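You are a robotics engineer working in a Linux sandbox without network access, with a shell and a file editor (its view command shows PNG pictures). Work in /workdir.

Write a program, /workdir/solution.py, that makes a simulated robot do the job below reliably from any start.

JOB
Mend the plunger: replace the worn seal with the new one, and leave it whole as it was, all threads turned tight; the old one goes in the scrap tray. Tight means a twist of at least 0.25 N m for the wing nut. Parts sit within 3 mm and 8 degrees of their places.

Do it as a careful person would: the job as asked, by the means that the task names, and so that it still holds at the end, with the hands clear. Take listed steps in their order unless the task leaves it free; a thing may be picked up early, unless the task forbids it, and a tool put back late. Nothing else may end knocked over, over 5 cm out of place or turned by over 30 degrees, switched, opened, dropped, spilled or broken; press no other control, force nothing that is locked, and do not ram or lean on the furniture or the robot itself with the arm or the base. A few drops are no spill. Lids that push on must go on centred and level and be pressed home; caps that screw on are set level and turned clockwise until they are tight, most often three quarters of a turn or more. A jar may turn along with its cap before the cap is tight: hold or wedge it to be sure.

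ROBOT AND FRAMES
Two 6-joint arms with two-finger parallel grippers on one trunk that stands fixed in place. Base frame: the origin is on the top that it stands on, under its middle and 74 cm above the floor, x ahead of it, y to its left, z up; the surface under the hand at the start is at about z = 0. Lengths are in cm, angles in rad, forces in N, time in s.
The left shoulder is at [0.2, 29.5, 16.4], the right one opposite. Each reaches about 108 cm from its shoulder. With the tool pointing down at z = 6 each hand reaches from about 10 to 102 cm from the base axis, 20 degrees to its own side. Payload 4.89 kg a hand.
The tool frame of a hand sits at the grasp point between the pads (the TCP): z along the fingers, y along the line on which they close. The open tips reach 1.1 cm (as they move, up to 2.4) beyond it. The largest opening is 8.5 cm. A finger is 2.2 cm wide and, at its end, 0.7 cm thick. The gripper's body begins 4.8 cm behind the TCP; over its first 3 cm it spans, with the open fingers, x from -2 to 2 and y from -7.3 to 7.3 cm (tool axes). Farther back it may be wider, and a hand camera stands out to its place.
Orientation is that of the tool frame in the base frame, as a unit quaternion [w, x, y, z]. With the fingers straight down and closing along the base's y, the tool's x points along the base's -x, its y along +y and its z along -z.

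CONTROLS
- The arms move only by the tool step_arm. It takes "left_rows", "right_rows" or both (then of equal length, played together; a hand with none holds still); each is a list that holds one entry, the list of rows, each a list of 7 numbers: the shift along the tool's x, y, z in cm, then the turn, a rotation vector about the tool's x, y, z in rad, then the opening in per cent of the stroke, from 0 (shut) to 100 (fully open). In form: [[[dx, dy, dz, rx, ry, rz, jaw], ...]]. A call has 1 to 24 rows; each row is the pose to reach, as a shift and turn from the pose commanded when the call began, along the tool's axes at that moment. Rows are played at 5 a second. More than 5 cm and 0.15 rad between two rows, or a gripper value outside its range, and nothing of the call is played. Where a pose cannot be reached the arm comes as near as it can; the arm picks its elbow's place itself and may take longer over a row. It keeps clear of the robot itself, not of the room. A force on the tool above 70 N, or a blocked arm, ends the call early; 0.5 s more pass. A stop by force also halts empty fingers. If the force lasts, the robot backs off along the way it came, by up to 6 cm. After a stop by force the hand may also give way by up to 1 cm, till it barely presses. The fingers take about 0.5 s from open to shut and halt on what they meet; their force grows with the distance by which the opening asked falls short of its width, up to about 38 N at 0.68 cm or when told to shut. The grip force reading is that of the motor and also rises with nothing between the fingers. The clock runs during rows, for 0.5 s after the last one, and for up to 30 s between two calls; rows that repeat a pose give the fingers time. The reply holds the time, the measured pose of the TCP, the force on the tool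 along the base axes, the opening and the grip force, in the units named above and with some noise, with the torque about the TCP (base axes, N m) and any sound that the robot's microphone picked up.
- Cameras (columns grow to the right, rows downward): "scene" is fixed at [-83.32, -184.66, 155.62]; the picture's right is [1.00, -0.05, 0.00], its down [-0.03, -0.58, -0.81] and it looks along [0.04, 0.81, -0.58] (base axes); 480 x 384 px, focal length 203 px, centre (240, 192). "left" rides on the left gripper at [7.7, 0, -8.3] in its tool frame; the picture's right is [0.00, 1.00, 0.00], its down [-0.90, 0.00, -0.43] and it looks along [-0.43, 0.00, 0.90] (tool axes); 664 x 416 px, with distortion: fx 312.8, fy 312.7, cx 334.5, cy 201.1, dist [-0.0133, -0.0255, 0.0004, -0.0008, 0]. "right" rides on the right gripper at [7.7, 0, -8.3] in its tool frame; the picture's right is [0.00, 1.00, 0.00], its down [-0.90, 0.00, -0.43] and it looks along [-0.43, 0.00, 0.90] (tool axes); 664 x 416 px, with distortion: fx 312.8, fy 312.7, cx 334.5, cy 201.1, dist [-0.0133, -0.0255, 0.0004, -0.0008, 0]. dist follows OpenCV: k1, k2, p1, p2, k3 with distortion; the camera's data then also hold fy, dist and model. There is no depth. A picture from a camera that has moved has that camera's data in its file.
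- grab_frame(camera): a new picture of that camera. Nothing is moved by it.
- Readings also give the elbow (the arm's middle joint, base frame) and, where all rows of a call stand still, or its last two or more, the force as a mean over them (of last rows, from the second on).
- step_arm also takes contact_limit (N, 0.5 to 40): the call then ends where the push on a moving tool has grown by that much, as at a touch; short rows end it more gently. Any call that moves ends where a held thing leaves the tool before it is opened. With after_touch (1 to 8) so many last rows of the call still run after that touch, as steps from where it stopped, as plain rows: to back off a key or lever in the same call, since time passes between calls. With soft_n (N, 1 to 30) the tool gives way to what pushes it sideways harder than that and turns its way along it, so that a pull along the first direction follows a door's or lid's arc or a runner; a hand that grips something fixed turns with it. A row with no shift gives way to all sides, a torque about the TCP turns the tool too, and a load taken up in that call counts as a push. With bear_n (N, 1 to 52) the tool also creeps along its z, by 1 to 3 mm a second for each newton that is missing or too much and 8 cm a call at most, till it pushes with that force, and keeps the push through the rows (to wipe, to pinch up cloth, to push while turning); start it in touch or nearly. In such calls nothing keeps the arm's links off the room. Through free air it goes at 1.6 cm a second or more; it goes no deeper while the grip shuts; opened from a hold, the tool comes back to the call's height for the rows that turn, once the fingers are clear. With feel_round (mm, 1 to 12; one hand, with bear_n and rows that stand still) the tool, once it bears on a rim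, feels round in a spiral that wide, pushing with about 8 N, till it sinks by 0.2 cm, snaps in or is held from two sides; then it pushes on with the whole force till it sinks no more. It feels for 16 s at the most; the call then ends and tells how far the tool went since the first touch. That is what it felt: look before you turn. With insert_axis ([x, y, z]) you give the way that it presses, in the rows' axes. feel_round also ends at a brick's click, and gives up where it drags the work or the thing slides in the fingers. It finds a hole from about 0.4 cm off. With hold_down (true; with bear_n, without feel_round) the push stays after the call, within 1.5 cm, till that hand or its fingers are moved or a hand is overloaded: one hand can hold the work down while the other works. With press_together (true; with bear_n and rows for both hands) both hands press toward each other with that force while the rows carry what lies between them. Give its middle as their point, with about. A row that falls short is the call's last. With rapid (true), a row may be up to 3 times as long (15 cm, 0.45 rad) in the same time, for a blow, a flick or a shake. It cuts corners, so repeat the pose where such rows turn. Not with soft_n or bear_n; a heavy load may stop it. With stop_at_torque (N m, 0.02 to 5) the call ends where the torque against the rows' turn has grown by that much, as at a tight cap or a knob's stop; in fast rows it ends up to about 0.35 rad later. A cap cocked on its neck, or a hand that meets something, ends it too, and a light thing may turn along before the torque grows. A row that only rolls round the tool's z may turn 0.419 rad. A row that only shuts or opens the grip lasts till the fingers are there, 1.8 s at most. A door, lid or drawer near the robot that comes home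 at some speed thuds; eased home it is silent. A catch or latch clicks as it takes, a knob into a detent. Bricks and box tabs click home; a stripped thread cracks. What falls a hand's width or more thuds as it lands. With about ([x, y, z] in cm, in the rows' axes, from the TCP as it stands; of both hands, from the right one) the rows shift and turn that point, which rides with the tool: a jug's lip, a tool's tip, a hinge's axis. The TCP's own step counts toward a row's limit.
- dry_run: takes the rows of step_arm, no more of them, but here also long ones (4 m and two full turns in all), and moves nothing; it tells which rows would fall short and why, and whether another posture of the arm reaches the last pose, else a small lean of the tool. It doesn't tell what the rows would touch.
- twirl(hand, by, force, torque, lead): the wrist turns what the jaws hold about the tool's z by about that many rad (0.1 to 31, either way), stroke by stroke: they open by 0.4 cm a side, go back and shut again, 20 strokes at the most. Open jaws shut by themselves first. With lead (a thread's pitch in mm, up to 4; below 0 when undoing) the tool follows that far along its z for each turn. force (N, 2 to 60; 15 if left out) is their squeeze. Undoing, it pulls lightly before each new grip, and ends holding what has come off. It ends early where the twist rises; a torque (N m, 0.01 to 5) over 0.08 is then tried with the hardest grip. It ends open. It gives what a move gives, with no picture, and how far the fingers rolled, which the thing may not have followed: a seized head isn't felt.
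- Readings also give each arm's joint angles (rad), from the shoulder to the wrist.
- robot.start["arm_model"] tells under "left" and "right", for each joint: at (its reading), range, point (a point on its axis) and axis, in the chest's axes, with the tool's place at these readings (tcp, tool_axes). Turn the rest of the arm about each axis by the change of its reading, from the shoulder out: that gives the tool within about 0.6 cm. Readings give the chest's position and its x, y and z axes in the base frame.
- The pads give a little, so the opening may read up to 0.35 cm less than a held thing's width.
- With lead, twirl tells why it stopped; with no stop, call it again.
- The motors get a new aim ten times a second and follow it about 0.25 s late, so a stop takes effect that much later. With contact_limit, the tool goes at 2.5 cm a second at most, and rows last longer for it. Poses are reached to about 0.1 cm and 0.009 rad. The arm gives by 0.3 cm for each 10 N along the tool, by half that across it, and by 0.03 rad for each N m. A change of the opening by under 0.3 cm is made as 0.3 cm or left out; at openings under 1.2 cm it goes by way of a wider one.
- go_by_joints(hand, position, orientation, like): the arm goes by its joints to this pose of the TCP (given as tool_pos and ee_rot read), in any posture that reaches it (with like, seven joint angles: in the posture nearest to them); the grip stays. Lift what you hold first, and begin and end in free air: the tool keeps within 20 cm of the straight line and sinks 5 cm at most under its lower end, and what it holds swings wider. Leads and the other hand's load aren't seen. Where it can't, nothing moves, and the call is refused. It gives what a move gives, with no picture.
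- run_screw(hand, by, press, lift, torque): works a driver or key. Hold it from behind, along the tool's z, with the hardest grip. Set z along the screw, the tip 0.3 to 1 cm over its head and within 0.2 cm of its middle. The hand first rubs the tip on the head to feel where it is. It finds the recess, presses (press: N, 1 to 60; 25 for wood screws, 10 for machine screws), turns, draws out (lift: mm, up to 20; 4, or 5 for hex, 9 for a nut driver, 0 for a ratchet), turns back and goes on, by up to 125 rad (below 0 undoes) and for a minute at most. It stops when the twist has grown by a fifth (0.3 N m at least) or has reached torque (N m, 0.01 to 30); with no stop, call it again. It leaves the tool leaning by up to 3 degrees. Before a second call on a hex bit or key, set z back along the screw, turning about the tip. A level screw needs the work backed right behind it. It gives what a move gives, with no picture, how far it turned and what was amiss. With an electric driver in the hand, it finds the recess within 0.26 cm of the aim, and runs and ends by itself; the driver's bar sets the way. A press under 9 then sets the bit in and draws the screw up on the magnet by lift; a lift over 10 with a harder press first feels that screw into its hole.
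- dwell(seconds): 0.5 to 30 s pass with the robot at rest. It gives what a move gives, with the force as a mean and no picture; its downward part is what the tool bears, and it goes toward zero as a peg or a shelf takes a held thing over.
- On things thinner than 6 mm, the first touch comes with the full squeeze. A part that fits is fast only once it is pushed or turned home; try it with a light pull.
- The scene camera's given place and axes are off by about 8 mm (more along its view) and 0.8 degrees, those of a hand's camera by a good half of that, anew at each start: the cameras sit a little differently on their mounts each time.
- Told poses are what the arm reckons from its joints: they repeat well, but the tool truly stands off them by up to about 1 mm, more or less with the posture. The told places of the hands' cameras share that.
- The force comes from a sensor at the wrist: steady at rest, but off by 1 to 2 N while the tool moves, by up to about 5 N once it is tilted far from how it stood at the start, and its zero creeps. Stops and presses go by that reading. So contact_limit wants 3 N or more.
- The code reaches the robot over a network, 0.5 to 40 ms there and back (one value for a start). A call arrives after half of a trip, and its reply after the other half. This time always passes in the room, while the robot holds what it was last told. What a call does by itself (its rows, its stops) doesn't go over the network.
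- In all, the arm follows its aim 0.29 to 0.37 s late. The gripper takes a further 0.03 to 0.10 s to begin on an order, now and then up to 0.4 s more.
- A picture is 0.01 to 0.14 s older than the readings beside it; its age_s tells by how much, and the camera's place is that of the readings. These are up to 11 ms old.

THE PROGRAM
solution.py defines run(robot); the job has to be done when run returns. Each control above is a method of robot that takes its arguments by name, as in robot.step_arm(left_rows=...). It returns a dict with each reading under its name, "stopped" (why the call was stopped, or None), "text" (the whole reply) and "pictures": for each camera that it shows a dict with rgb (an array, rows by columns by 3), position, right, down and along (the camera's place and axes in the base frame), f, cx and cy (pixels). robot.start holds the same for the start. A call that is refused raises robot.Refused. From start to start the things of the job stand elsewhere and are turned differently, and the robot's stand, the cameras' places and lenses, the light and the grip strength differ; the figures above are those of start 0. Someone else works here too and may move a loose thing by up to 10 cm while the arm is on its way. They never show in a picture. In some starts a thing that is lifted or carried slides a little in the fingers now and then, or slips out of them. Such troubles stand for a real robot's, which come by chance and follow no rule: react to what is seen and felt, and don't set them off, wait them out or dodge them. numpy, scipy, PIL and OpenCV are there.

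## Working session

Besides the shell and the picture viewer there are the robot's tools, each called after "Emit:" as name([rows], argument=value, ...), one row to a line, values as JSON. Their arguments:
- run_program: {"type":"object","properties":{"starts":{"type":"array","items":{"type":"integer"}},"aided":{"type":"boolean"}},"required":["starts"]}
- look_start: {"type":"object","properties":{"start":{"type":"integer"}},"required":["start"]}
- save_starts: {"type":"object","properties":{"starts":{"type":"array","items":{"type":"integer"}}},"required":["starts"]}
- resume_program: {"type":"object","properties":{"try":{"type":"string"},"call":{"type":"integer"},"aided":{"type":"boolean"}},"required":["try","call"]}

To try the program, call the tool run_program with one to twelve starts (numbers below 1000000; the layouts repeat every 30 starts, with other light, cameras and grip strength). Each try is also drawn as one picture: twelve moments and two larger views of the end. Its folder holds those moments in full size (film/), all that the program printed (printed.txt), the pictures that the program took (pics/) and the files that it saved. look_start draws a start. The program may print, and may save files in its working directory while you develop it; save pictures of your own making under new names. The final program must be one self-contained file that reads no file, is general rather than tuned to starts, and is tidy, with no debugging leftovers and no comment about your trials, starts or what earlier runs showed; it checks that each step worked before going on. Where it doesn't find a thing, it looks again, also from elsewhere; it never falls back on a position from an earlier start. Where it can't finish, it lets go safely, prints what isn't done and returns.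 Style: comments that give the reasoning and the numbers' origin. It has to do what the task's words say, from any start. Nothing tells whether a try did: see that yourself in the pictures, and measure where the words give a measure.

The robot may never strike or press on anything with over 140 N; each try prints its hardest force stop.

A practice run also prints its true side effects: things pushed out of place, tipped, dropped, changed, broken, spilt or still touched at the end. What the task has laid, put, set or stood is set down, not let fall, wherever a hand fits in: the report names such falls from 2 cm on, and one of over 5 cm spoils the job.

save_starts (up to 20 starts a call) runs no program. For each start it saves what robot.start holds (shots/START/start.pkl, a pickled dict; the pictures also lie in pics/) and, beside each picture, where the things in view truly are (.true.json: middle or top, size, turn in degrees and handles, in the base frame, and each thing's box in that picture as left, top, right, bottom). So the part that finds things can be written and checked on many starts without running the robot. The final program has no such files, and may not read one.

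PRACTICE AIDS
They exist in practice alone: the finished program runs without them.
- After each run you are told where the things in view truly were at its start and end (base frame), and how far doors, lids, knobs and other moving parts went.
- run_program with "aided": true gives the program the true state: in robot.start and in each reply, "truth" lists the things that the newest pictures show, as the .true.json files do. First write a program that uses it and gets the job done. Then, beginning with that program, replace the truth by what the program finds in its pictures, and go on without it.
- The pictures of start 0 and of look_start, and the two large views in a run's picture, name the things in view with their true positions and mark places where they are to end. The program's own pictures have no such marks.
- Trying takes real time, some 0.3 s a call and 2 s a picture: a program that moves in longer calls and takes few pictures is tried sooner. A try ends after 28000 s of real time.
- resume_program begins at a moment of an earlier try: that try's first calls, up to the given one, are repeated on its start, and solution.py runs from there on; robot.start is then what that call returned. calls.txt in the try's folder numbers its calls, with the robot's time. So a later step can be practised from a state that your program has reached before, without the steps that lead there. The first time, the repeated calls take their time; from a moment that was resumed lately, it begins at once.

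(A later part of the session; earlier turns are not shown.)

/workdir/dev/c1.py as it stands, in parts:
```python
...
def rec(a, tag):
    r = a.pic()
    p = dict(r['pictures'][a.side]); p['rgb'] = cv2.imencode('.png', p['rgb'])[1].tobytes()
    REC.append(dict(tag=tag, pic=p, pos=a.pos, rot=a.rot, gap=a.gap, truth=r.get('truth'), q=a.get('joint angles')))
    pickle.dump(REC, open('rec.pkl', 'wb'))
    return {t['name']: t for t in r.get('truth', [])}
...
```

```bash
cd /workdir; ls runs; cut -c1-110 runs/*_start19/printed.txt; ls runs/*_start19 runs/*_start19/pics
```

```text
002_start1
004_start3
005_start3
006_start3
007_start3
008_start3
009_start3
010_start3
011_start3
012_start3
013_start0
013_start1
013_start19
013_start2
013_start20
013_start4
park t 1.9 pos [57.93, 29.95, 57.99] dr [ 0.     0.    -0.002] F [-0.4, 1.0, -0.2] T [-0.14, -0.04, -0.01] gap
S2 t 5.3 pos [25.14, -14.04, 44.91] dr [-0.002  0.002 -0.002] F [1.21, -1.4, 0.78] T [0.16, 0.23, 0.09] gap 8.
S1 t 7.6 pos [28.44, -3.01, 43.11] dr [0.    0.005 0.   ] F [-0.84, 1.05, -0.46] T [-0.11, -0.07, 0.02] gap 8.
high t 9.9 pos [14.99, 3.0, 30.04] dr [ 0.004  0.002 -0.   ] F [0.04, 0.07, -0.44] T [0.07, 0.0, 0.02] gap 8.5
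c0 t 11.8 pos [15.01, 2.95, 20.07] dr [0.004 0.002 0.   ] F [0.32, 0.1, -0.43] T [0.01, 0.03, 0.02] gap 8.53 0
c- t 13.9 pos [15.0, 3.02, 20.06] dr [ 0.    -0.003  0.003] F [-0.08, -0.31, -0.11] T [0.03, -0.04, 0.02] gap 
c+ t 16.8 pos [14.97, 3.03, 20.05] dr [ 0.001 -0.004  0.003] F [0.12, -0.14, -0.04] T [0.03, 0.02, 0.01] gap 8
side t 18.5 pos [19.98, 3.99, 24.08] dr [ 0.001 -0.004  0.003] F [0.22, -0.16, -0.08] T [-0.03, 0.02, -0.01] g
new t 21.2 pos [12.96, -22.13, 22.05] dr [-0.001  0.003 -0.001] F [-0.78, -0.35, -1.83] T [-0.12, 0.0, 0.02] g
runs/013_start19:
calls.txt
film
film.png
pics
printed.txt
rec.pkl
solution.py

runs/013_start19/pics:
000_left.json
000_left.png
000_right.json
000_right.png
000_scene.json
000_scene.png
005_right.json
005_right.png
007_right.json
007_right.png
009_right.json
009_right.png
012_right.json
012_right.png
014_right.json
014_right.png
016_right.json
016_right.png
019_right.json
019_right.png
021_right.json
021_right.png
```

```bash
cd /workdir; ls; ls dev runs; cat dev/lib0.py; cat dev/c1.py; cat dev/mont.py dev/last.sh
```

```text
dev
lay.py
m.png
pics
runs
shots
solution.py
start0
dev:
c1.py
e1.py
e2.py
e3.py
e4.py
e5.py
e6.py
e7.py
e8.py
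e9.py
last.sh
lib0.py
mont.py

runs:
002_start1
004_start3
005_start3
006_start3
007_start3
008_start3
009_start3
010_start3
011_start3
012_start3
013_start0
013_start1
013_start19
013_start2
013_start20
013_start4
import numpy as np, cv2, pickle, json
from scipy.spatial.transform import Rotation as Rot
np.set_printoptions(precision=3, suppress=True, linewidth=160)

def qmat(q):
    return Rot.from_quat([q[1], q[2], q[3], q[0]]).as_matrix()
def down(yaw=0.0, lean=0.0):
    return Rot.from_euler('z', yaw).as_matrix() @ Rot.from_euler('y', -lean).as_matrix() @ np.diag([-1., 1., -1.])
def tip(gap): return 1.1 + np.sqrt(5.75**2 - (gap/2 - .55)**2) - 4.4
class Arm:
    last = None
    def __init__(s, robot, side):
        if Arm.last is None: Arm.last = robot.start
        s.robot, s.side = robot, side
        s.jaw = min(100., s.gap / 8.5 * 100) if s.get('finger_force') < 3 else 0.
        s.sync()
    def sync(s): s.p, s.R = s.pos, s.rot
    def get(s, k): return Arm.last[f'{s.side}_{k}']
    @property
    def pos(s): return np.array(s.get('tool_pos'))
    @property
    def rot(s): return qmat(s.get('ee_rot'))
    @property
    def force(s): return np.array(s.get('contact_force'))
    @property
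    def gap(s): return s.get('finger_gap')
    def show(s, tag=''):
        r = Arm.last
        print(tag, 't', r['time'], 'pos', s.get('tool_pos'), 'dr', Rot.from_matrix(s.rot @ s.R.T).as_rotvec(), 'F', r.get(f'{s.side}_mean force', s.get('contact_force')), 'T', s.get('wrist_torque'), 'gap', s.gap, s.get('finger_force'), (r["stopped"] or "")[:40],
              *[l for l in r['text'].split('\n') if not l.startswith(('left', 'right', 'chest', 'head', 'time', 'stopped'))])
    def rows(s, rows, **kw):
        Arm.last = s.robot.step_arm(**{f'{s.side}_rows': [[[float(v) for v in r] for r in rows]]}, **kw)
        if Arm.last['stopped'] or 'bear_n' in kw or 'soft_n' in kw: s.sync()
        else:
            s.p = s.p + s.R @ np.array(rows[-1][:3]); s.R = s.R @ Rot.from_rotvec(rows[-1][3:6]).as_matrix()
        return Arm.last
    def move(s, p, R=None, width=None, step=4.0, turn=0.14, hold=0, **kw):
        p = np.array(p, float)
        if width is not None: s.jaw = float(np.clip(width / 8.5 * 100, 0, 100))
        while True:
            d = s.R.T @ (p - s.p)
            w = Rot.from_matrix(s.R.T @ R).as_rotvec() if R is not None else np.zeros(3)
            n = max(1, int(np.ceil(max(np.linalg.norm(d) / step, np.linalg.norm(w) / turn))))
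            rows = [[*(d * min(i, n) / n), *(w * min(i, n) / n), s.jaw] for i in range(1, min(n + hold, 24) + 1)]
            r = s.rows(rows, **kw)
            if n <= 24 or r['stopped']: return r
    def exact(s, p, R, v=False, **kw):
        s.move(p, R, hold=3, **kw)
        for _ in range(3):
            if v: s.show('   ex')
            s.sync()
            if np.linalg.norm(s.p - p) < 0.025 and Rot.from_matrix(s.R.T @ R).magnitude() < 0.004: break
            s.move(p, R, hold=3)
    def roll(s, ang, rise=0., rate=0.4, hold=0, **kw):
        n = int(np.ceil(abs(ang) / rate))
        return s.rows([[0, 0, -rise * min(i, n) / n, 0, 0, -ang * min(i, n) / n, s.jaw] for i in range(1, n + 1 + hold)], **kw)
    def grip(s, width, n=2):
        s.jaw = float(np.clip(width / 8.5 * 100, 0, 100))
        return s.rows([[0] * 6 + [s.jaw]] * n)
    def dwell(s, t=0.5):
        Arm.last = s.robot.dwell(seconds=t)
    def pic(s):
        return s.robot.grab_frame(camera=s.side)
def cam_pose(target, dist, yaw, lean):
    R = down(yaw, lean)
    along = R @ np.array([-0.43, 0, 0.903])
    c = np.array(target) - along * dist
    return c - R @ np.array([7.7, 0, -8.3]), R
def truth(names=None):
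    for t in Arm.last.get('truth', []):
        if t['name'] not in ('leaflet', 'scrap tray') and (names is None or t['name'] in names): print('    ', t['name'], t['centre'], t['yaw'], t['tilt'], t['foot_top_z'])
def tpic(a, names=None):
    r = a.pic()
    for t in r.get('truth', []):
        if t['name'] not in ('leaflet', 'scrap tray') and (names is None or t['name'] in names): print('    ', t['name'], t['centre'], t['yaw'], t['tilt'], t['foot_top_z'])
REC = []
def rec(a, tag):
    r = a.pic()
    p = dict(r['pictures'][a.side]); p['rgb'] = cv2.imencode('.png', p['rgb'])[1].tobytes()
    REC.append(dict(tag=tag, pic=p, pos=a.pos, rot=a.rot, gap=a.gap, truth=r.get('truth'), q=a.get('joint angles')))
    pickle.dump(REC, open('rec.pkl', 'wb'))
    return {t['name']: t for t in r.get('truth', [])}
def campose(c, yaw, lean):
    R = down(yaw, lean); return np.array(c) - R @ np.array([7.7, 0, -8.3]), R
def run(robot):
    A = Arm(robot, 'right'); L = Arm(robot, 'left')
    L.move([58, 30, 58], down(0), hold=1); L.show('park')
    A.move([*A.p[:2], 45])
    T = {}
    A.move(*campose([15, -14, 50], 0, 0.35), hold=3); A.show('S2'); T.update(rec(A, 'leaflet'))
    A.move(*campose([23, -3, 53], 0, -0.25), hold=3); A.show('S1'); T.update(rec(A, 'survey'))
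    if 'wing nut' not in T: return
    x, y, _ = T['wing nut']['centre']
    A.move([x, y, 30], down(0), hold=3); A.show('high'); rec(A, 'cal')
    A.move([x, y, 20], down(0), hold=3); A.show('c0'); rec(A, 'cal')
    A.roll(-np.pi/2, hold=3); A.show('c-'); rec(A, 'cal')
    A.roll(np.pi, hold=3); A.show('c+'); rec(A, 'cal')
    A.move([x + 5, y + 1, 24], down(np.pi/2), hold=3); A.show('side'); rec(A, 'cal')
    if 'new seal' in T:
        x, y, _ = T['new seal']['centre']
        yaw = np.arctan2(y + 42, x - 6); r = np.hypot(y + 42, x - 6)
        A.move([x, y, 22], down(yaw, -0.35 if r < 27 else 0), hold=3); A.show('new'); rec(A, 'new')
import sys
from PIL import Image, ImageDraw
# mont.py out cols scale rot files...
out,cols,sc,rot=sys.argv[1],int(sys.argv[2]),float(sys.argv[3]),int(sys.argv[4])
fs=sys.argv[5:]
ims=[Image.open(f).convert('RGB').rotate(rot) for f in fs]
w,h=[int(v*sc) for v in ims[0].size]
W=Image.new('RGB',(cols*w,((len(ims)+cols-1)//cols)*h))
for i,m in enumerate(ims):
    m=m.resize((w,h),Image.LANCZOS); ImageDraw.Draw(m).text((3,3),'/'.join(fs[i].split('/')[-3:]).replace('/pics',''),fill=(255,255,0))
    W.paste(m,((i%cols)*w,(i//cols)*h))
W.save(out)
cd /workdir; D=$(ls -d runs/* | tail -1); echo $D; cut -c1-${1:-230} $D/printed.txt; tail -1 $D/calls.txt; ls $D/pics | grep png | tr '\n' ' '; date
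```

```bash
cd /workdir; cat > dev/unrec.py <<'E'
import sys,pickle,cv2,numpy as np,os
from PIL import Image, ImageDraw
def load(d):
    R=pickle.load(open(d+'/rec.pkl','rb'))
    for r in R:
        r['pic']['rgb']=cv2.imdecode(np.frombuffer(r['pic']['rgb'],np.uint8),1)
    return R
if __name__=='__main__':
    out,cols,sc=sys.argv[1],int(sys.argv[2]),float(sys.argv[3]); tags=sys.argv[4].split(',')
    ims=[]
    for d in sys.argv[5:]:
        for i,r in enumerate(load(d)):
            if r['tag'] in tags or tags==['all']:
                m=Image.fromarray(r['pic']['rgb']).rotate(180); m=m.resize((int(664*sc),int(416*sc)),Image.LANCZOS)
                ImageDraw.Draw(m).text((3,3),f"{d.split('/')[-1]} {i} {r['tag']}",fill=(255,255,0)); ims.append(m)
    w,h=ims[0].size
    W=Image.new('RGB',(cols*w,((len(ims)+cols-1)//cols)*h))
    for i,m in enumerate(ims): W.paste(m,((i%cols)*w,(i//cols)*h))
    W.save(out)
E
ls runs/013_start0; python dev/unrec.py m.png 3 0.9 all runs/013_start0; python - <<'E'
import sys; sys.path.insert(0,'dev')
from unrec import load
R=load('runs/013_start0')
r=R[1]; print({k:v for k,v in r['pic'].items() if k!='rgb'}); print(r['truth']); print(r['pos'],r['rot'])
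E
```

```text
calls.txt
film
film.png
pics
printed.txt
rec.pkl
solution.py
{'position': array([23.03, -2.98, 53.05]), 'right': array([0.0014, 1.    , 0.0046]), 'down': array([ 0.9813, -0.0024,  0.1925]), 'along': array([ 0.1925,  0.0043, -0.9813]), 'f': 312.8, 'cx': 334.5, 'cy': 201.1, 'fy': 312.7, 'dist': array([-0.0133, -0.0255,  0.0004, -0.0008,  0.    ]), 'model': 'radial', 'age_s': 0.024}
[{'name': 'new seal', 'centre': [26.3, -22.6, 0.8], 'size': [5.2, 5.2, 1.6], 'yaw': -109.0, 'tilt': 0, 'foot_top_z': [0.0, 1.6]}, {'name': 'seal', 'centre': [30.0, -12.0, 10.6], 'size': [5.2, 5.2, 1.6], 'yaw': -90.0, 'tilt': 0, 'foot_top_z': [9.8, 11.4]}, {'name': 'follower', 'centre': [30.0, -12.0, 11.5], 'size': [4.1, 4.1, 2.6], 'yaw': -90.0, 'tilt': 0, 'foot_top_z': [10.2, 12.8]}, {'name': 'wing nut', 'centre': [30.0, -12.0, 14.2], 'size': [5.6, 2.3, 2.8], 'yaw': -90.0, 'tilt': 0, 'foot_top_z': [12.8, 15.6]}, {'name': 'worn seal', 'centre': [30.0, -12.0, 7.4], 'size': [5.2, 5.2, 1.6], 'yaw': -90.0, 'tilt': 0, 'foot_top_z': [6.6, 8.2]}, {'name': 'scrap tray', 'top': [21.5, 6.0, 0.4], 'size': [12.6, 9.6], 'yaw': -77.0}, {'name': 'scrap tray', 'centre': [21.5, 6.0, 1.2], 'size': [14.0, 11.0, 2.4], 'yaw': -77.0, 'tilt': 0, 'foot_top_z': [0.0, 2.4]}]
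[28.35 -3.02 43.08] [[-0.96873843  0.00248476 -0.24807191]
 [ 0.00148445  0.99999     0.00421929]
 [ 0.24807991  0.00371914 -0.96873243]]
```

View /workdir/m.png

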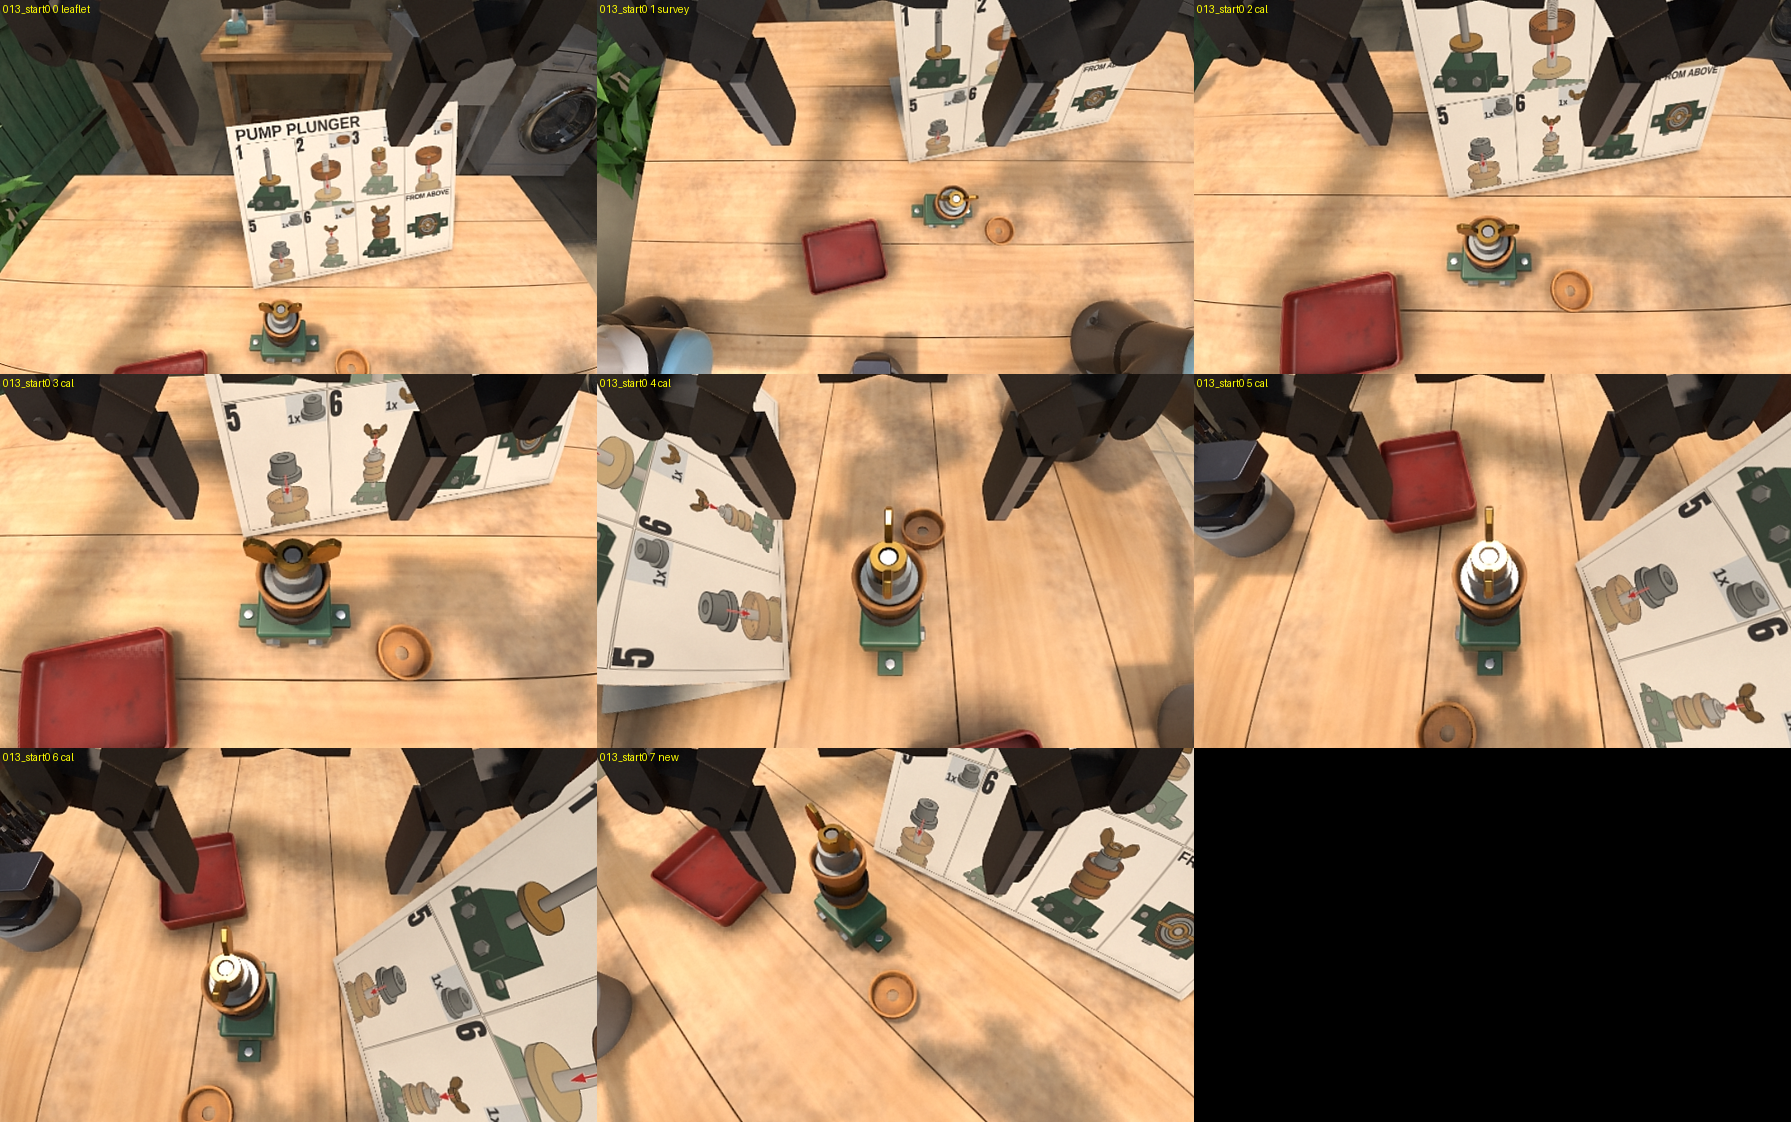

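```bash
cd /workdir; sed -i -E "s/ ?[AL]\.show\('[^']*'\);//g; s/; [AL]\.show\('[^']*'\)$//" dev/c1.py; sed -n 10,40p dev/c1.py; cat dev/lib0.py dev/c1.py > solution.py; python -c "import ast;ast.parse(open('solution.py').read())"
```

```text
def run(robot):
    A = Arm(robot, 'right'); L = Arm(robot, 'left')
    L.move([58, 30, 58], down(0), hold=1)
    A.move([*A.p[:2], 45])
    T = {}
    A.move(*campose([15, -14, 50], 0, 0.35), hold=3); T.update(rec(A, 'leaflet'))
    A.move(*campose([23, -3, 53], 0, -0.25), hold=3); T.update(rec(A, 'survey'))
    if 'wing nut' not in T: return
    x, y, _ = T['wing nut']['centre']
    A.move([x, y, 30], down(0), hold=3); rec(A, 'cal')
    A.move([x, y, 20], down(0), hold=3); rec(A, 'cal')
    A.roll(-np.pi/2, hold=3); rec(A, 'cal')
    A.roll(np.pi, hold=3); rec(A, 'cal')
    A.move([x + 5, y + 1, 24], down(np.pi/2), hold=3); rec(A, 'cal')
    if 'new seal' in T:
        x, y, _ = T['new seal']['centre']
        yaw = np.arctan2(y + 42, x - 6); r = np.hypot(y + 42, x - 6)
        A.move([x, y, 22], down(yaw, -0.35 if r < 27 else 0), hold=3); rec(A, 'new')
```

Emit:
run_program(starts=[3,5,6,7,8,9,10,11,12,13,14,15], aided=true)

```text
start 3: the program ran to its end; ended at 23 s after 18 calls; force stops 0; side effects: none; picture: runs/014_start3/film.png
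truly, at the start (base frame, cm): new seal middle [24.2, -31.6, 0.8], turned -23.0 degrees; brass spacer middle [30.0, -12.0, 8.4], turned -90.0 degrees; seal middle [30.0, -12.0, 10.6], turned -90.0 degrees; follower middle [30.0, -12.0, 11.5], turned -90.0 degrees; wing nut middle [30.0, -12.0, 14.2], turned -90.0 degrees; worn seal middle [30.0, -12.0, 7.4], turned -90.0 degrees; scrap tray top [27.3, 11.5, 0.4], turned -97.0 degrees; leaflet middle [51.2, -20.0, 13.3], turned -100.0 degrees; scrap tray middle [27.3, 11.5, 1.2], turned -97.0 degrees
truly, at the end (base frame, cm): new seal middle [24.2, -31.6, 0.8], turned -23.0 degrees; brass spacer middle [30.0, -12.0, 8.4], turned -90.0 degrees; seal middle [30.0, -12.0, 10.6], turned -90.0 degrees; follower middle [30.0, -12.0, 11.5], turned -90.0 degrees; wing nut middle [30.0, -12.0, 14.2], turned -90.0 degrees; worn seal middle [30.0, -12.0, 7.4], turned -90.0 degrees; scrap tray top [27.3, 11.5, 0.4], turned -97.0 degrees; leaflet middle [51.2, -20.0, 13.3], turned -100.0 degrees

start 5: the program ran to its end; ended at 22 s after 18 calls; force stops 0; side effects: none; picture: runs/014_start5/film.png
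truly, at the start (base frame, cm): new seal middle [24.5, 5.2, 0.8], turned 153.0 degrees; brass spacer middle [30.0, -7.0, 8.4], turned -90.0 degrees; seal middle [30.0, -7.0, 10.6], turned -90.0 degrees; follower middle [30.0, -7.0, 11.5], turned -90.0 degrees; wing nut middle [30.0, -7.0, 14.2], turned -90.0 degrees; worn seal middle [30.0, -7.0, 7.4], turned -90.0 degrees; scrap tray top [29.4, 29.9, 0.4], turned -92.0 degrees; leaflet middle [48.3, -6.7, 13.3], turned -99.0 degrees; scrap tray middle [29.4, 29.9, 1.2], turned -92.0 degrees
truly, at the end (base frame, cm): new seal middle [24.5, 5.2, 0.8], turned 153.0 degrees; brass spacer middle [30.0, -7.0, 8.4], turned -90.0 degrees; seal middle [30.0, -7.0, 10.6], turned -90.0 degrees; follower middle [30.0, -7.0, 11.5], turned -90.0 degrees; wing nut middle [30.0, -7.0, 14.2], turned -90.0 degrees; worn seal middle [30.0, -7.0, 7.4], turned -90.0 degrees; scrap tray top [29.4, 29.9, 0.4], turned -92.0 degrees; leaflet middle [48.3, -6.7, 13.3], turned -99.0 degrees; scrap tray middle [29.4, 29.9, 1.2], turned -92.0 degrees

start 6: the program ran to its end; ended at 21 s after 18 calls; force stops 0; side effects: none; picture: runs/014_start6/film.png
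truly, at the start (base frame, cm): new seal middle [24.3, -10.6, 0.8], turned -16.0 degrees; seal middle [30.0, -2.0, 10.6], turned -90.0 degrees; follower middle [30.0, -2.0, 11.5], turned -90.0 degrees; wing nut middle [30.0, -2.0, 14.2], turned -90.0 degrees; scrap tray top [23.9, 16.9, 0.4], turned -80.0 degrees; leaflet middle [53.0, -2.0, 13.3], turned -96.0 degrees
truly, at the end (base frame, cm): new seal middle [24.3, -10.6, 0.8], turned -16.0 degrees; brass spacer middle [30.0, -2.0, 8.4], turned -90.0 degrees; seal middle [30.0, -2.0, 10.6], turned -90.0 degrees; follower middle [30.0, -2.0, 11.5], turned -90.0 degrees; wing nut middle [30.0, -2.0, 14.2], turned -90.0 degrees; worn seal middle [30.0, -2.0, 7.4], turned -90.0 degrees; scrap tray top [23.9, 16.9, 0.4], turned -80.0 degrees; leaflet middle [53.0, -2.0, 13.3], turned -96.0 degrees; scrap tray middle [23.9, 16.9, 1.2], turned -80.0 degrees

start 7: the program ran to its end; ended at 21 s after 18 calls; force stops 0; side effects: none; picture: runs/014_start7/film.png
truly, at the start (base frame, cm): brass spacer middle [25.0, -7.0, 8.4], turned -90.0 degrees; seal middle [25.0, -7.0, 10.6], turned -90.0 degrees; follower middle [25.0, -7.0, 11.5], turned -90.0 degrees; wing nut middle [25.0, -7.0, 14.2], turned -90.0 degrees; worn seal middle [25.0, -7.0, 7.4], turned -90.0 degrees; scrap tray top [30.5, 18.9, 0.4], turned -110.0 degrees; leaflet middle [46.1, -28.6, 13.3], turned -88.0 degrees
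truly, at the end (base frame, cm): new seal middle [9.5, -16.4, 0.8], turned -69.0 degrees; brass spacer middle [25.0, -7.0, 8.4], turned -90.0 degrees; seal middle [25.0, -7.0, 10.6], turned -90.0 degrees; follower middle [25.0, -7.0, 11.5], turned -90.0 degrees; wing nut middle [25.0, -7.0, 14.2], turned -90.0 degrees; worn seal middle [25.0, -7.0, 7.4], turned -90.0 degrees; scrap tray top [30.5, 18.9, 0.4], turned -110.0 degrees; leaflet middle [46.1, -28.6, 13.3], turned -88.0 degrees

start 8: the program ran to its end; ended at 23 s after 18 calls; force stops 0; side effects: none; picture: runs/014_start8/film.png
truly, at the start (base frame, cm): new seal middle [20.4, -25.0, 0.8], turned -80.0 degrees; brass spacer middle [30.0, 3.0, 8.4], turned -90.0 degrees; seal middle [30.0, 3.0, 10.6], turned -90.0 degrees; follower middle [30.0, 3.0, 11.5], turned -90.0 degrees; wing nut middle [30.0, 3.0, 14.2], turned -90.0 degrees; worn seal middle [30.0, 3.0, 7.4], turned -90.0 degrees; scrap tray top [32.0, 22.2, 0.4], turned -53.0 degrees; leaflet middle [55.5, -12.9, 13.3], turned -98.0 degrees; scrap tray middle [32.0, 22.2, 1.2], turned -53.0 degrees
truly, at the end (base frame, cm): new seal middle [20.4, -25.0, 0.8], turned -80.0 degrees; brass spacer middle [30.0, 3.0, 8.4], turned -90.0 degrees; seal middle [30.0, 3.0, 10.6], turned -90.0 degrees; follower middle [30.0, 3.0, 11.5], turned -90.0 degrees; wing nut middle [30.0, 3.0, 14.2], turned -90.0 degrees; worn seal middle [30.0, 3.0, 7.4], turned -90.0 degrees; scrap tray top [32.0, 22.2, 0.4], turned -53.0 degrees; leaflet middle [55.5, -12.9, 13.3], turned -98.0 degrees

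start 9: the program ran to its end; ended at 21 s after 18 calls; force stops 0; side effects: none; picture: runs/014_start9/film.png
truly, at the start (base frame, cm): new seal middle [34.3, -9.8, 0.8], turned 88.0 degrees; brass spacer middle [25.0, -12.0, 8.4], turned -90.0 degrees; seal middle [25.0, -12.0, 10.6], turned -90.0 degrees; follower middle [25.0, -12.0, 11.5], turned -90.0 degrees; wing nut middle [25.0, -12.0, 14.2], turned -90.0 degrees; worn seal middle [25.0, -12.0, 7.4], turned -90.0 degrees; scrap tray top [24.1, 16.8, 0.4], turned -88.0 degrees; leaflet middle [51.8, -12.9, 13.3], turned -95.0 degrees; scrap tray middle [24.1, 16.8, 1.2], turned -88.0 degrees
truly, at the end (base frame, cm): new seal middle [34.3, -9.8, 0.8], turned 88.0 degrees; brass spacer middle [25.0, -12.0, 8.4], turned -90.0 degrees; seal middle [25.0, -12.0, 10.6], turned -90.0 degrees; follower middle [25.0, -12.0, 11.5], turned -90.0 degrees; wing nut middle [25.0, -12.0, 14.2], turned -90.0 degrees; worn seal middle [25.0, -12.0, 7.4], turned -90.0 degrees; scrap tray top [24.1, 16.8, 0.4], turned -88.0 degrees; leaflet middle [51.8, -12.9, 13.3], turned -95.0 degrees; scrap tray middle [24.1, 16.8, 1.2], turned -88.0 degrees

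start 10: the program ran to its end; ended at 20 s after 18 calls; force stops 0; side effects: none; picture: runs/014_start10/film.png
truly, at the start (base frame, cm): new seal middle [26.3, -9.1, 0.8], turned 95.0 degrees; brass spacer middle [30.0, 3.0, 8.4], turned -90.0 degrees; seal middle [30.0, 3.0, 10.6], turned -90.0 degrees; follower middle [30.0, 3.0, 11.5], turned -90.0 degrees; wing nut middle [30.0, 3.0, 14.2], turned -90.0 degrees; worn seal middle [30.0, 3.0, 7.4], turned -90.0 degrees; scrap tray top [38.5, 35.4, 0.4], turned -90.0 degrees; leaflet middle [52.3, -12.5, 13.3], turned -70.0 degrees; scrap tray middle [38.5, 35.4, 1.2], turned -90.0 degrees
truly, at the end (base frame, cm): new seal middle [26.3, -9.1, 0.8], turned 95.0 degrees; brass spacer middle [30.0, 3.0, 8.4], turned -90.0 degrees; seal middle [30.0, 3.0, 10.6], turned -90.0 degrees; follower middle [30.0, 3.0, 11.5], turned -90.0 degrees; wing nut middle [30.0, 3.0, 14.2], turned -90.0 degrees; worn seal middle [30.0, 3.0, 7.4], turned -90.0 degrees; scrap tray top [38.5, 35.4, 0.4], turned -90.0 degrees; leaflet middle [52.3, -12.5, 13.3], turned -70.0 degrees

start 11: the program ran to its end; ended at 23 s after 18 calls; force stops 0; side effects: none; picture: runs/014_start11/film.png
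truly, at the start (base frame, cm): new seal middle [34.5, -20.2, 0.8], turned 6.0 degrees; brass spacer middle [25.0, -7.0, 8.4], turned -90.0 degrees; seal middle [25.0, -7.0, 10.6], turned -90.0 degrees; follower middle [25.0, -7.0, 11.5], turned -90.0 degrees; worn seal middle [25.0, -7.0, 7.4], turned -90.0 degrees; leaflet middle [53.8, -21.4, 13.3], turned -87.0 degrees
truly, at the end (base frame, cm): new seal middle [34.5, -20.2, 0.8], turned 6.0 degrees; brass spacer middle [25.0, -7.0, 8.4], turned -90.0 degrees; seal middle [25.0, -7.0, 10.6], turned -90.0 degrees; follower middle [25.0, -7.0, 11.5], turned -90.0 degrees; wing nut middle [25.0, -7.0, 14.2], turned -90.0 degrees; worn seal middle [25.0, -7.0, 7.4], turned -90.0 degrees; scrap tray top [18.4, 17.1, 0.4], turned -126.0 degrees; leaflet middle [53.8, -21.4, 13.3], turned -87.0 degrees

start 12: the program ran to its end; ended at 23 s after 18 calls; force stops 0; side effects: none; picture: runs/014_start12/film.png
truly, at the start (base frame, cm): new seal middle [25.3, -27.9, 0.8], turned -49.0 degrees; brass spacer middle [30.0, -7.0, 8.4], turned -90.0 degrees; seal middle [30.0, -7.0, 10.6], turned -90.0 degrees; follower middle [30.0, -7.0, 11.5], turned -90.0 degrees; wing nut middle [30.0, -7.0, 14.2], turned -90.0 degrees; worn seal middle [30.0, -7.0, 7.4], turned -90.0 degrees; scrap tray top [34.8, 14.3, 0.4], turned -125.0 degrees; leaflet middle [54.3, -23.2, 13.3], turned -84.0 degrees; scrap tray middle [34.8, 14.3, 1.2], turned -125.0 degrees
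truly, at the end (base frame, cm): new seal middle [25.3, -27.9, 0.8], turned -49.0 degrees; brass spacer middle [30.0, -7.0, 8.4], turned -90.0 degrees; seal middle [30.0, -7.0, 10.6], turned -90.0 degrees; follower middle [30.0, -7.0, 11.5], turned -90.0 degrees; wing nut middle [30.0, -7.0, 14.2], turned -90.0 degrees; worn seal middle [30.0, -7.0, 7.4], turned -90.0 degrees; scrap tray top [34.8, 14.3, 0.4], turned -125.0 degrees; leaflet middle [54.3, -23.2, 13.3], turned -84.0 degrees

start 13: the program ran to its end; ended at 22 s after 18 calls; force stops 0; side effects: none; picture: runs/014_start13/film.png
truly, at the start (base frame, cm): new seal middle [19.7, -18.1, 0.8], turned -100.0 degrees; seal middle [20.0, -7.0, 10.6], turned -90.0 degrees; follower middle [20.0, -7.0, 11.5], turned -90.0 degrees; wing nut middle [20.0, -7.0, 14.2], turned -90.0 degrees; scrap tray top [13.5, 16.2, 0.4], turned -126.0 degrees; leaflet middle [46.1, -23.8, 13.3], turned -93.0 degrees
truly, at the end (base frame, cm): new seal middle [19.7, -18.1, 0.8], turned -100.0 degrees; brass spacer middle [20.0, -7.0, 8.4], turned -90.0 degrees; seal middle [20.0, -7.0, 10.6], turned -90.0 degrees; follower middle [20.0, -7.0, 11.5], turned -90.0 degrees; wing nut middle [20.0, -7.0, 14.2], turned -90.0 degrees; worn seal middle [20.0, -7.0, 7.4], turned -90.0 degrees; scrap tray top [13.5, 16.2, 0.4], turned -126.0 degrees; leaflet middle [46.1, -23.8, 13.3], turned -93.0 degrees; scrap tray middle [13.5, 16.2, 1.2], turned -126.0 degrees

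start 14: the program ran to its end; ended at 22 s after 18 calls; force stops 0; side effects: none; picture: runs/014_start14/film.png
truly, at the start (base frame, cm): brass spacer middle [30.0, -12.0, 8.4], turned -90.0 degrees; seal middle [30.0, -12.0, 10.6], turned -90.0 degrees; follower middle [30.0, -12.0, 11.5], turned -90.0 degrees; wing nut middle [30.0, -12.0, 14.2], turned -90.0 degrees; worn seal middle [30.0, -12.0, 7.4], turned -90.0 degrees; scrap tray top [43.7, 18.4, 0.4], turned -111.0 degrees; scrap tray middle [43.7, 18.4, 1.2], turned -111.0 degrees; leaflet middle [57.7, -22.0, 13.3], turned -98.0 degrees
truly, at the end (base frame, cm): new seal middle [15.7, -28.2, 0.8], turned 161.0 degrees; brass spacer middle [30.0, -12.0, 8.4], turned -90.0 degrees; seal middle [30.0, -12.0, 10.6], turned -90.0 degrees; follower middle [30.0, -12.0, 11.5], turned -90.0 degrees; wing nut middle [30.0, -12.0, 14.2], turned -90.0 degrees; worn seal middle [30.0, -12.0, 7.4], turned -90.0 degrees; scrap tray top [43.7, 18.4, 0.4], turned -111.0 degrees; leaflet middle [57.7, -22.0, 13.3], turned -98.0 degrees

start 15: the program ran to its end; ended at 21 s after 18 calls; force stops 0; side effects: none; picture: runs/014_start15/film.png
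truly, at the start (base frame, cm): new seal middle [23.3, -25.3, 0.8], turned 145.0 degrees; brass spacer middle [30.0, -2.0, 8.4], turned -90.0 degrees; seal middle [30.0, -2.0, 10.6], turned -90.0 degrees; follower middle [30.0, -2.0, 11.5], turned -90.0 degrees; wing nut middle [30.0, -2.0, 14.2], turned -90.0 degrees; worn seal middle [30.0, -2.0, 7.4], turned -90.0 degrees; scrap tray top [38.9, 23.3, 0.4], turned -68.0 degrees; leaflet middle [54.9, -25.7, 13.3], turned -72.0 degrees; scrap tray middle [38.9, 23.3, 1.2], turned -68.0 degrees
truly, at the end (base frame, cm): new seal middle [23.3, -25.3, 0.8], turned 145.0 degrees; brass spacer middle [30.0, -2.0, 8.4], turned -90.0 degrees; seal middle [30.0, -2.0, 10.6], turned -90.0 degrees; follower middle [30.0, -2.0, 11.5], turned -90.0 degrees; worn seal middle [30.0, -2.0, 7.4], turned -90.0 degrees; scrap tray top [38.9, 23.3, 0.4], turned -68.0 degrees; leaflet middle [54.9, -25.7, 13.3], turned -72.0 degrees
```

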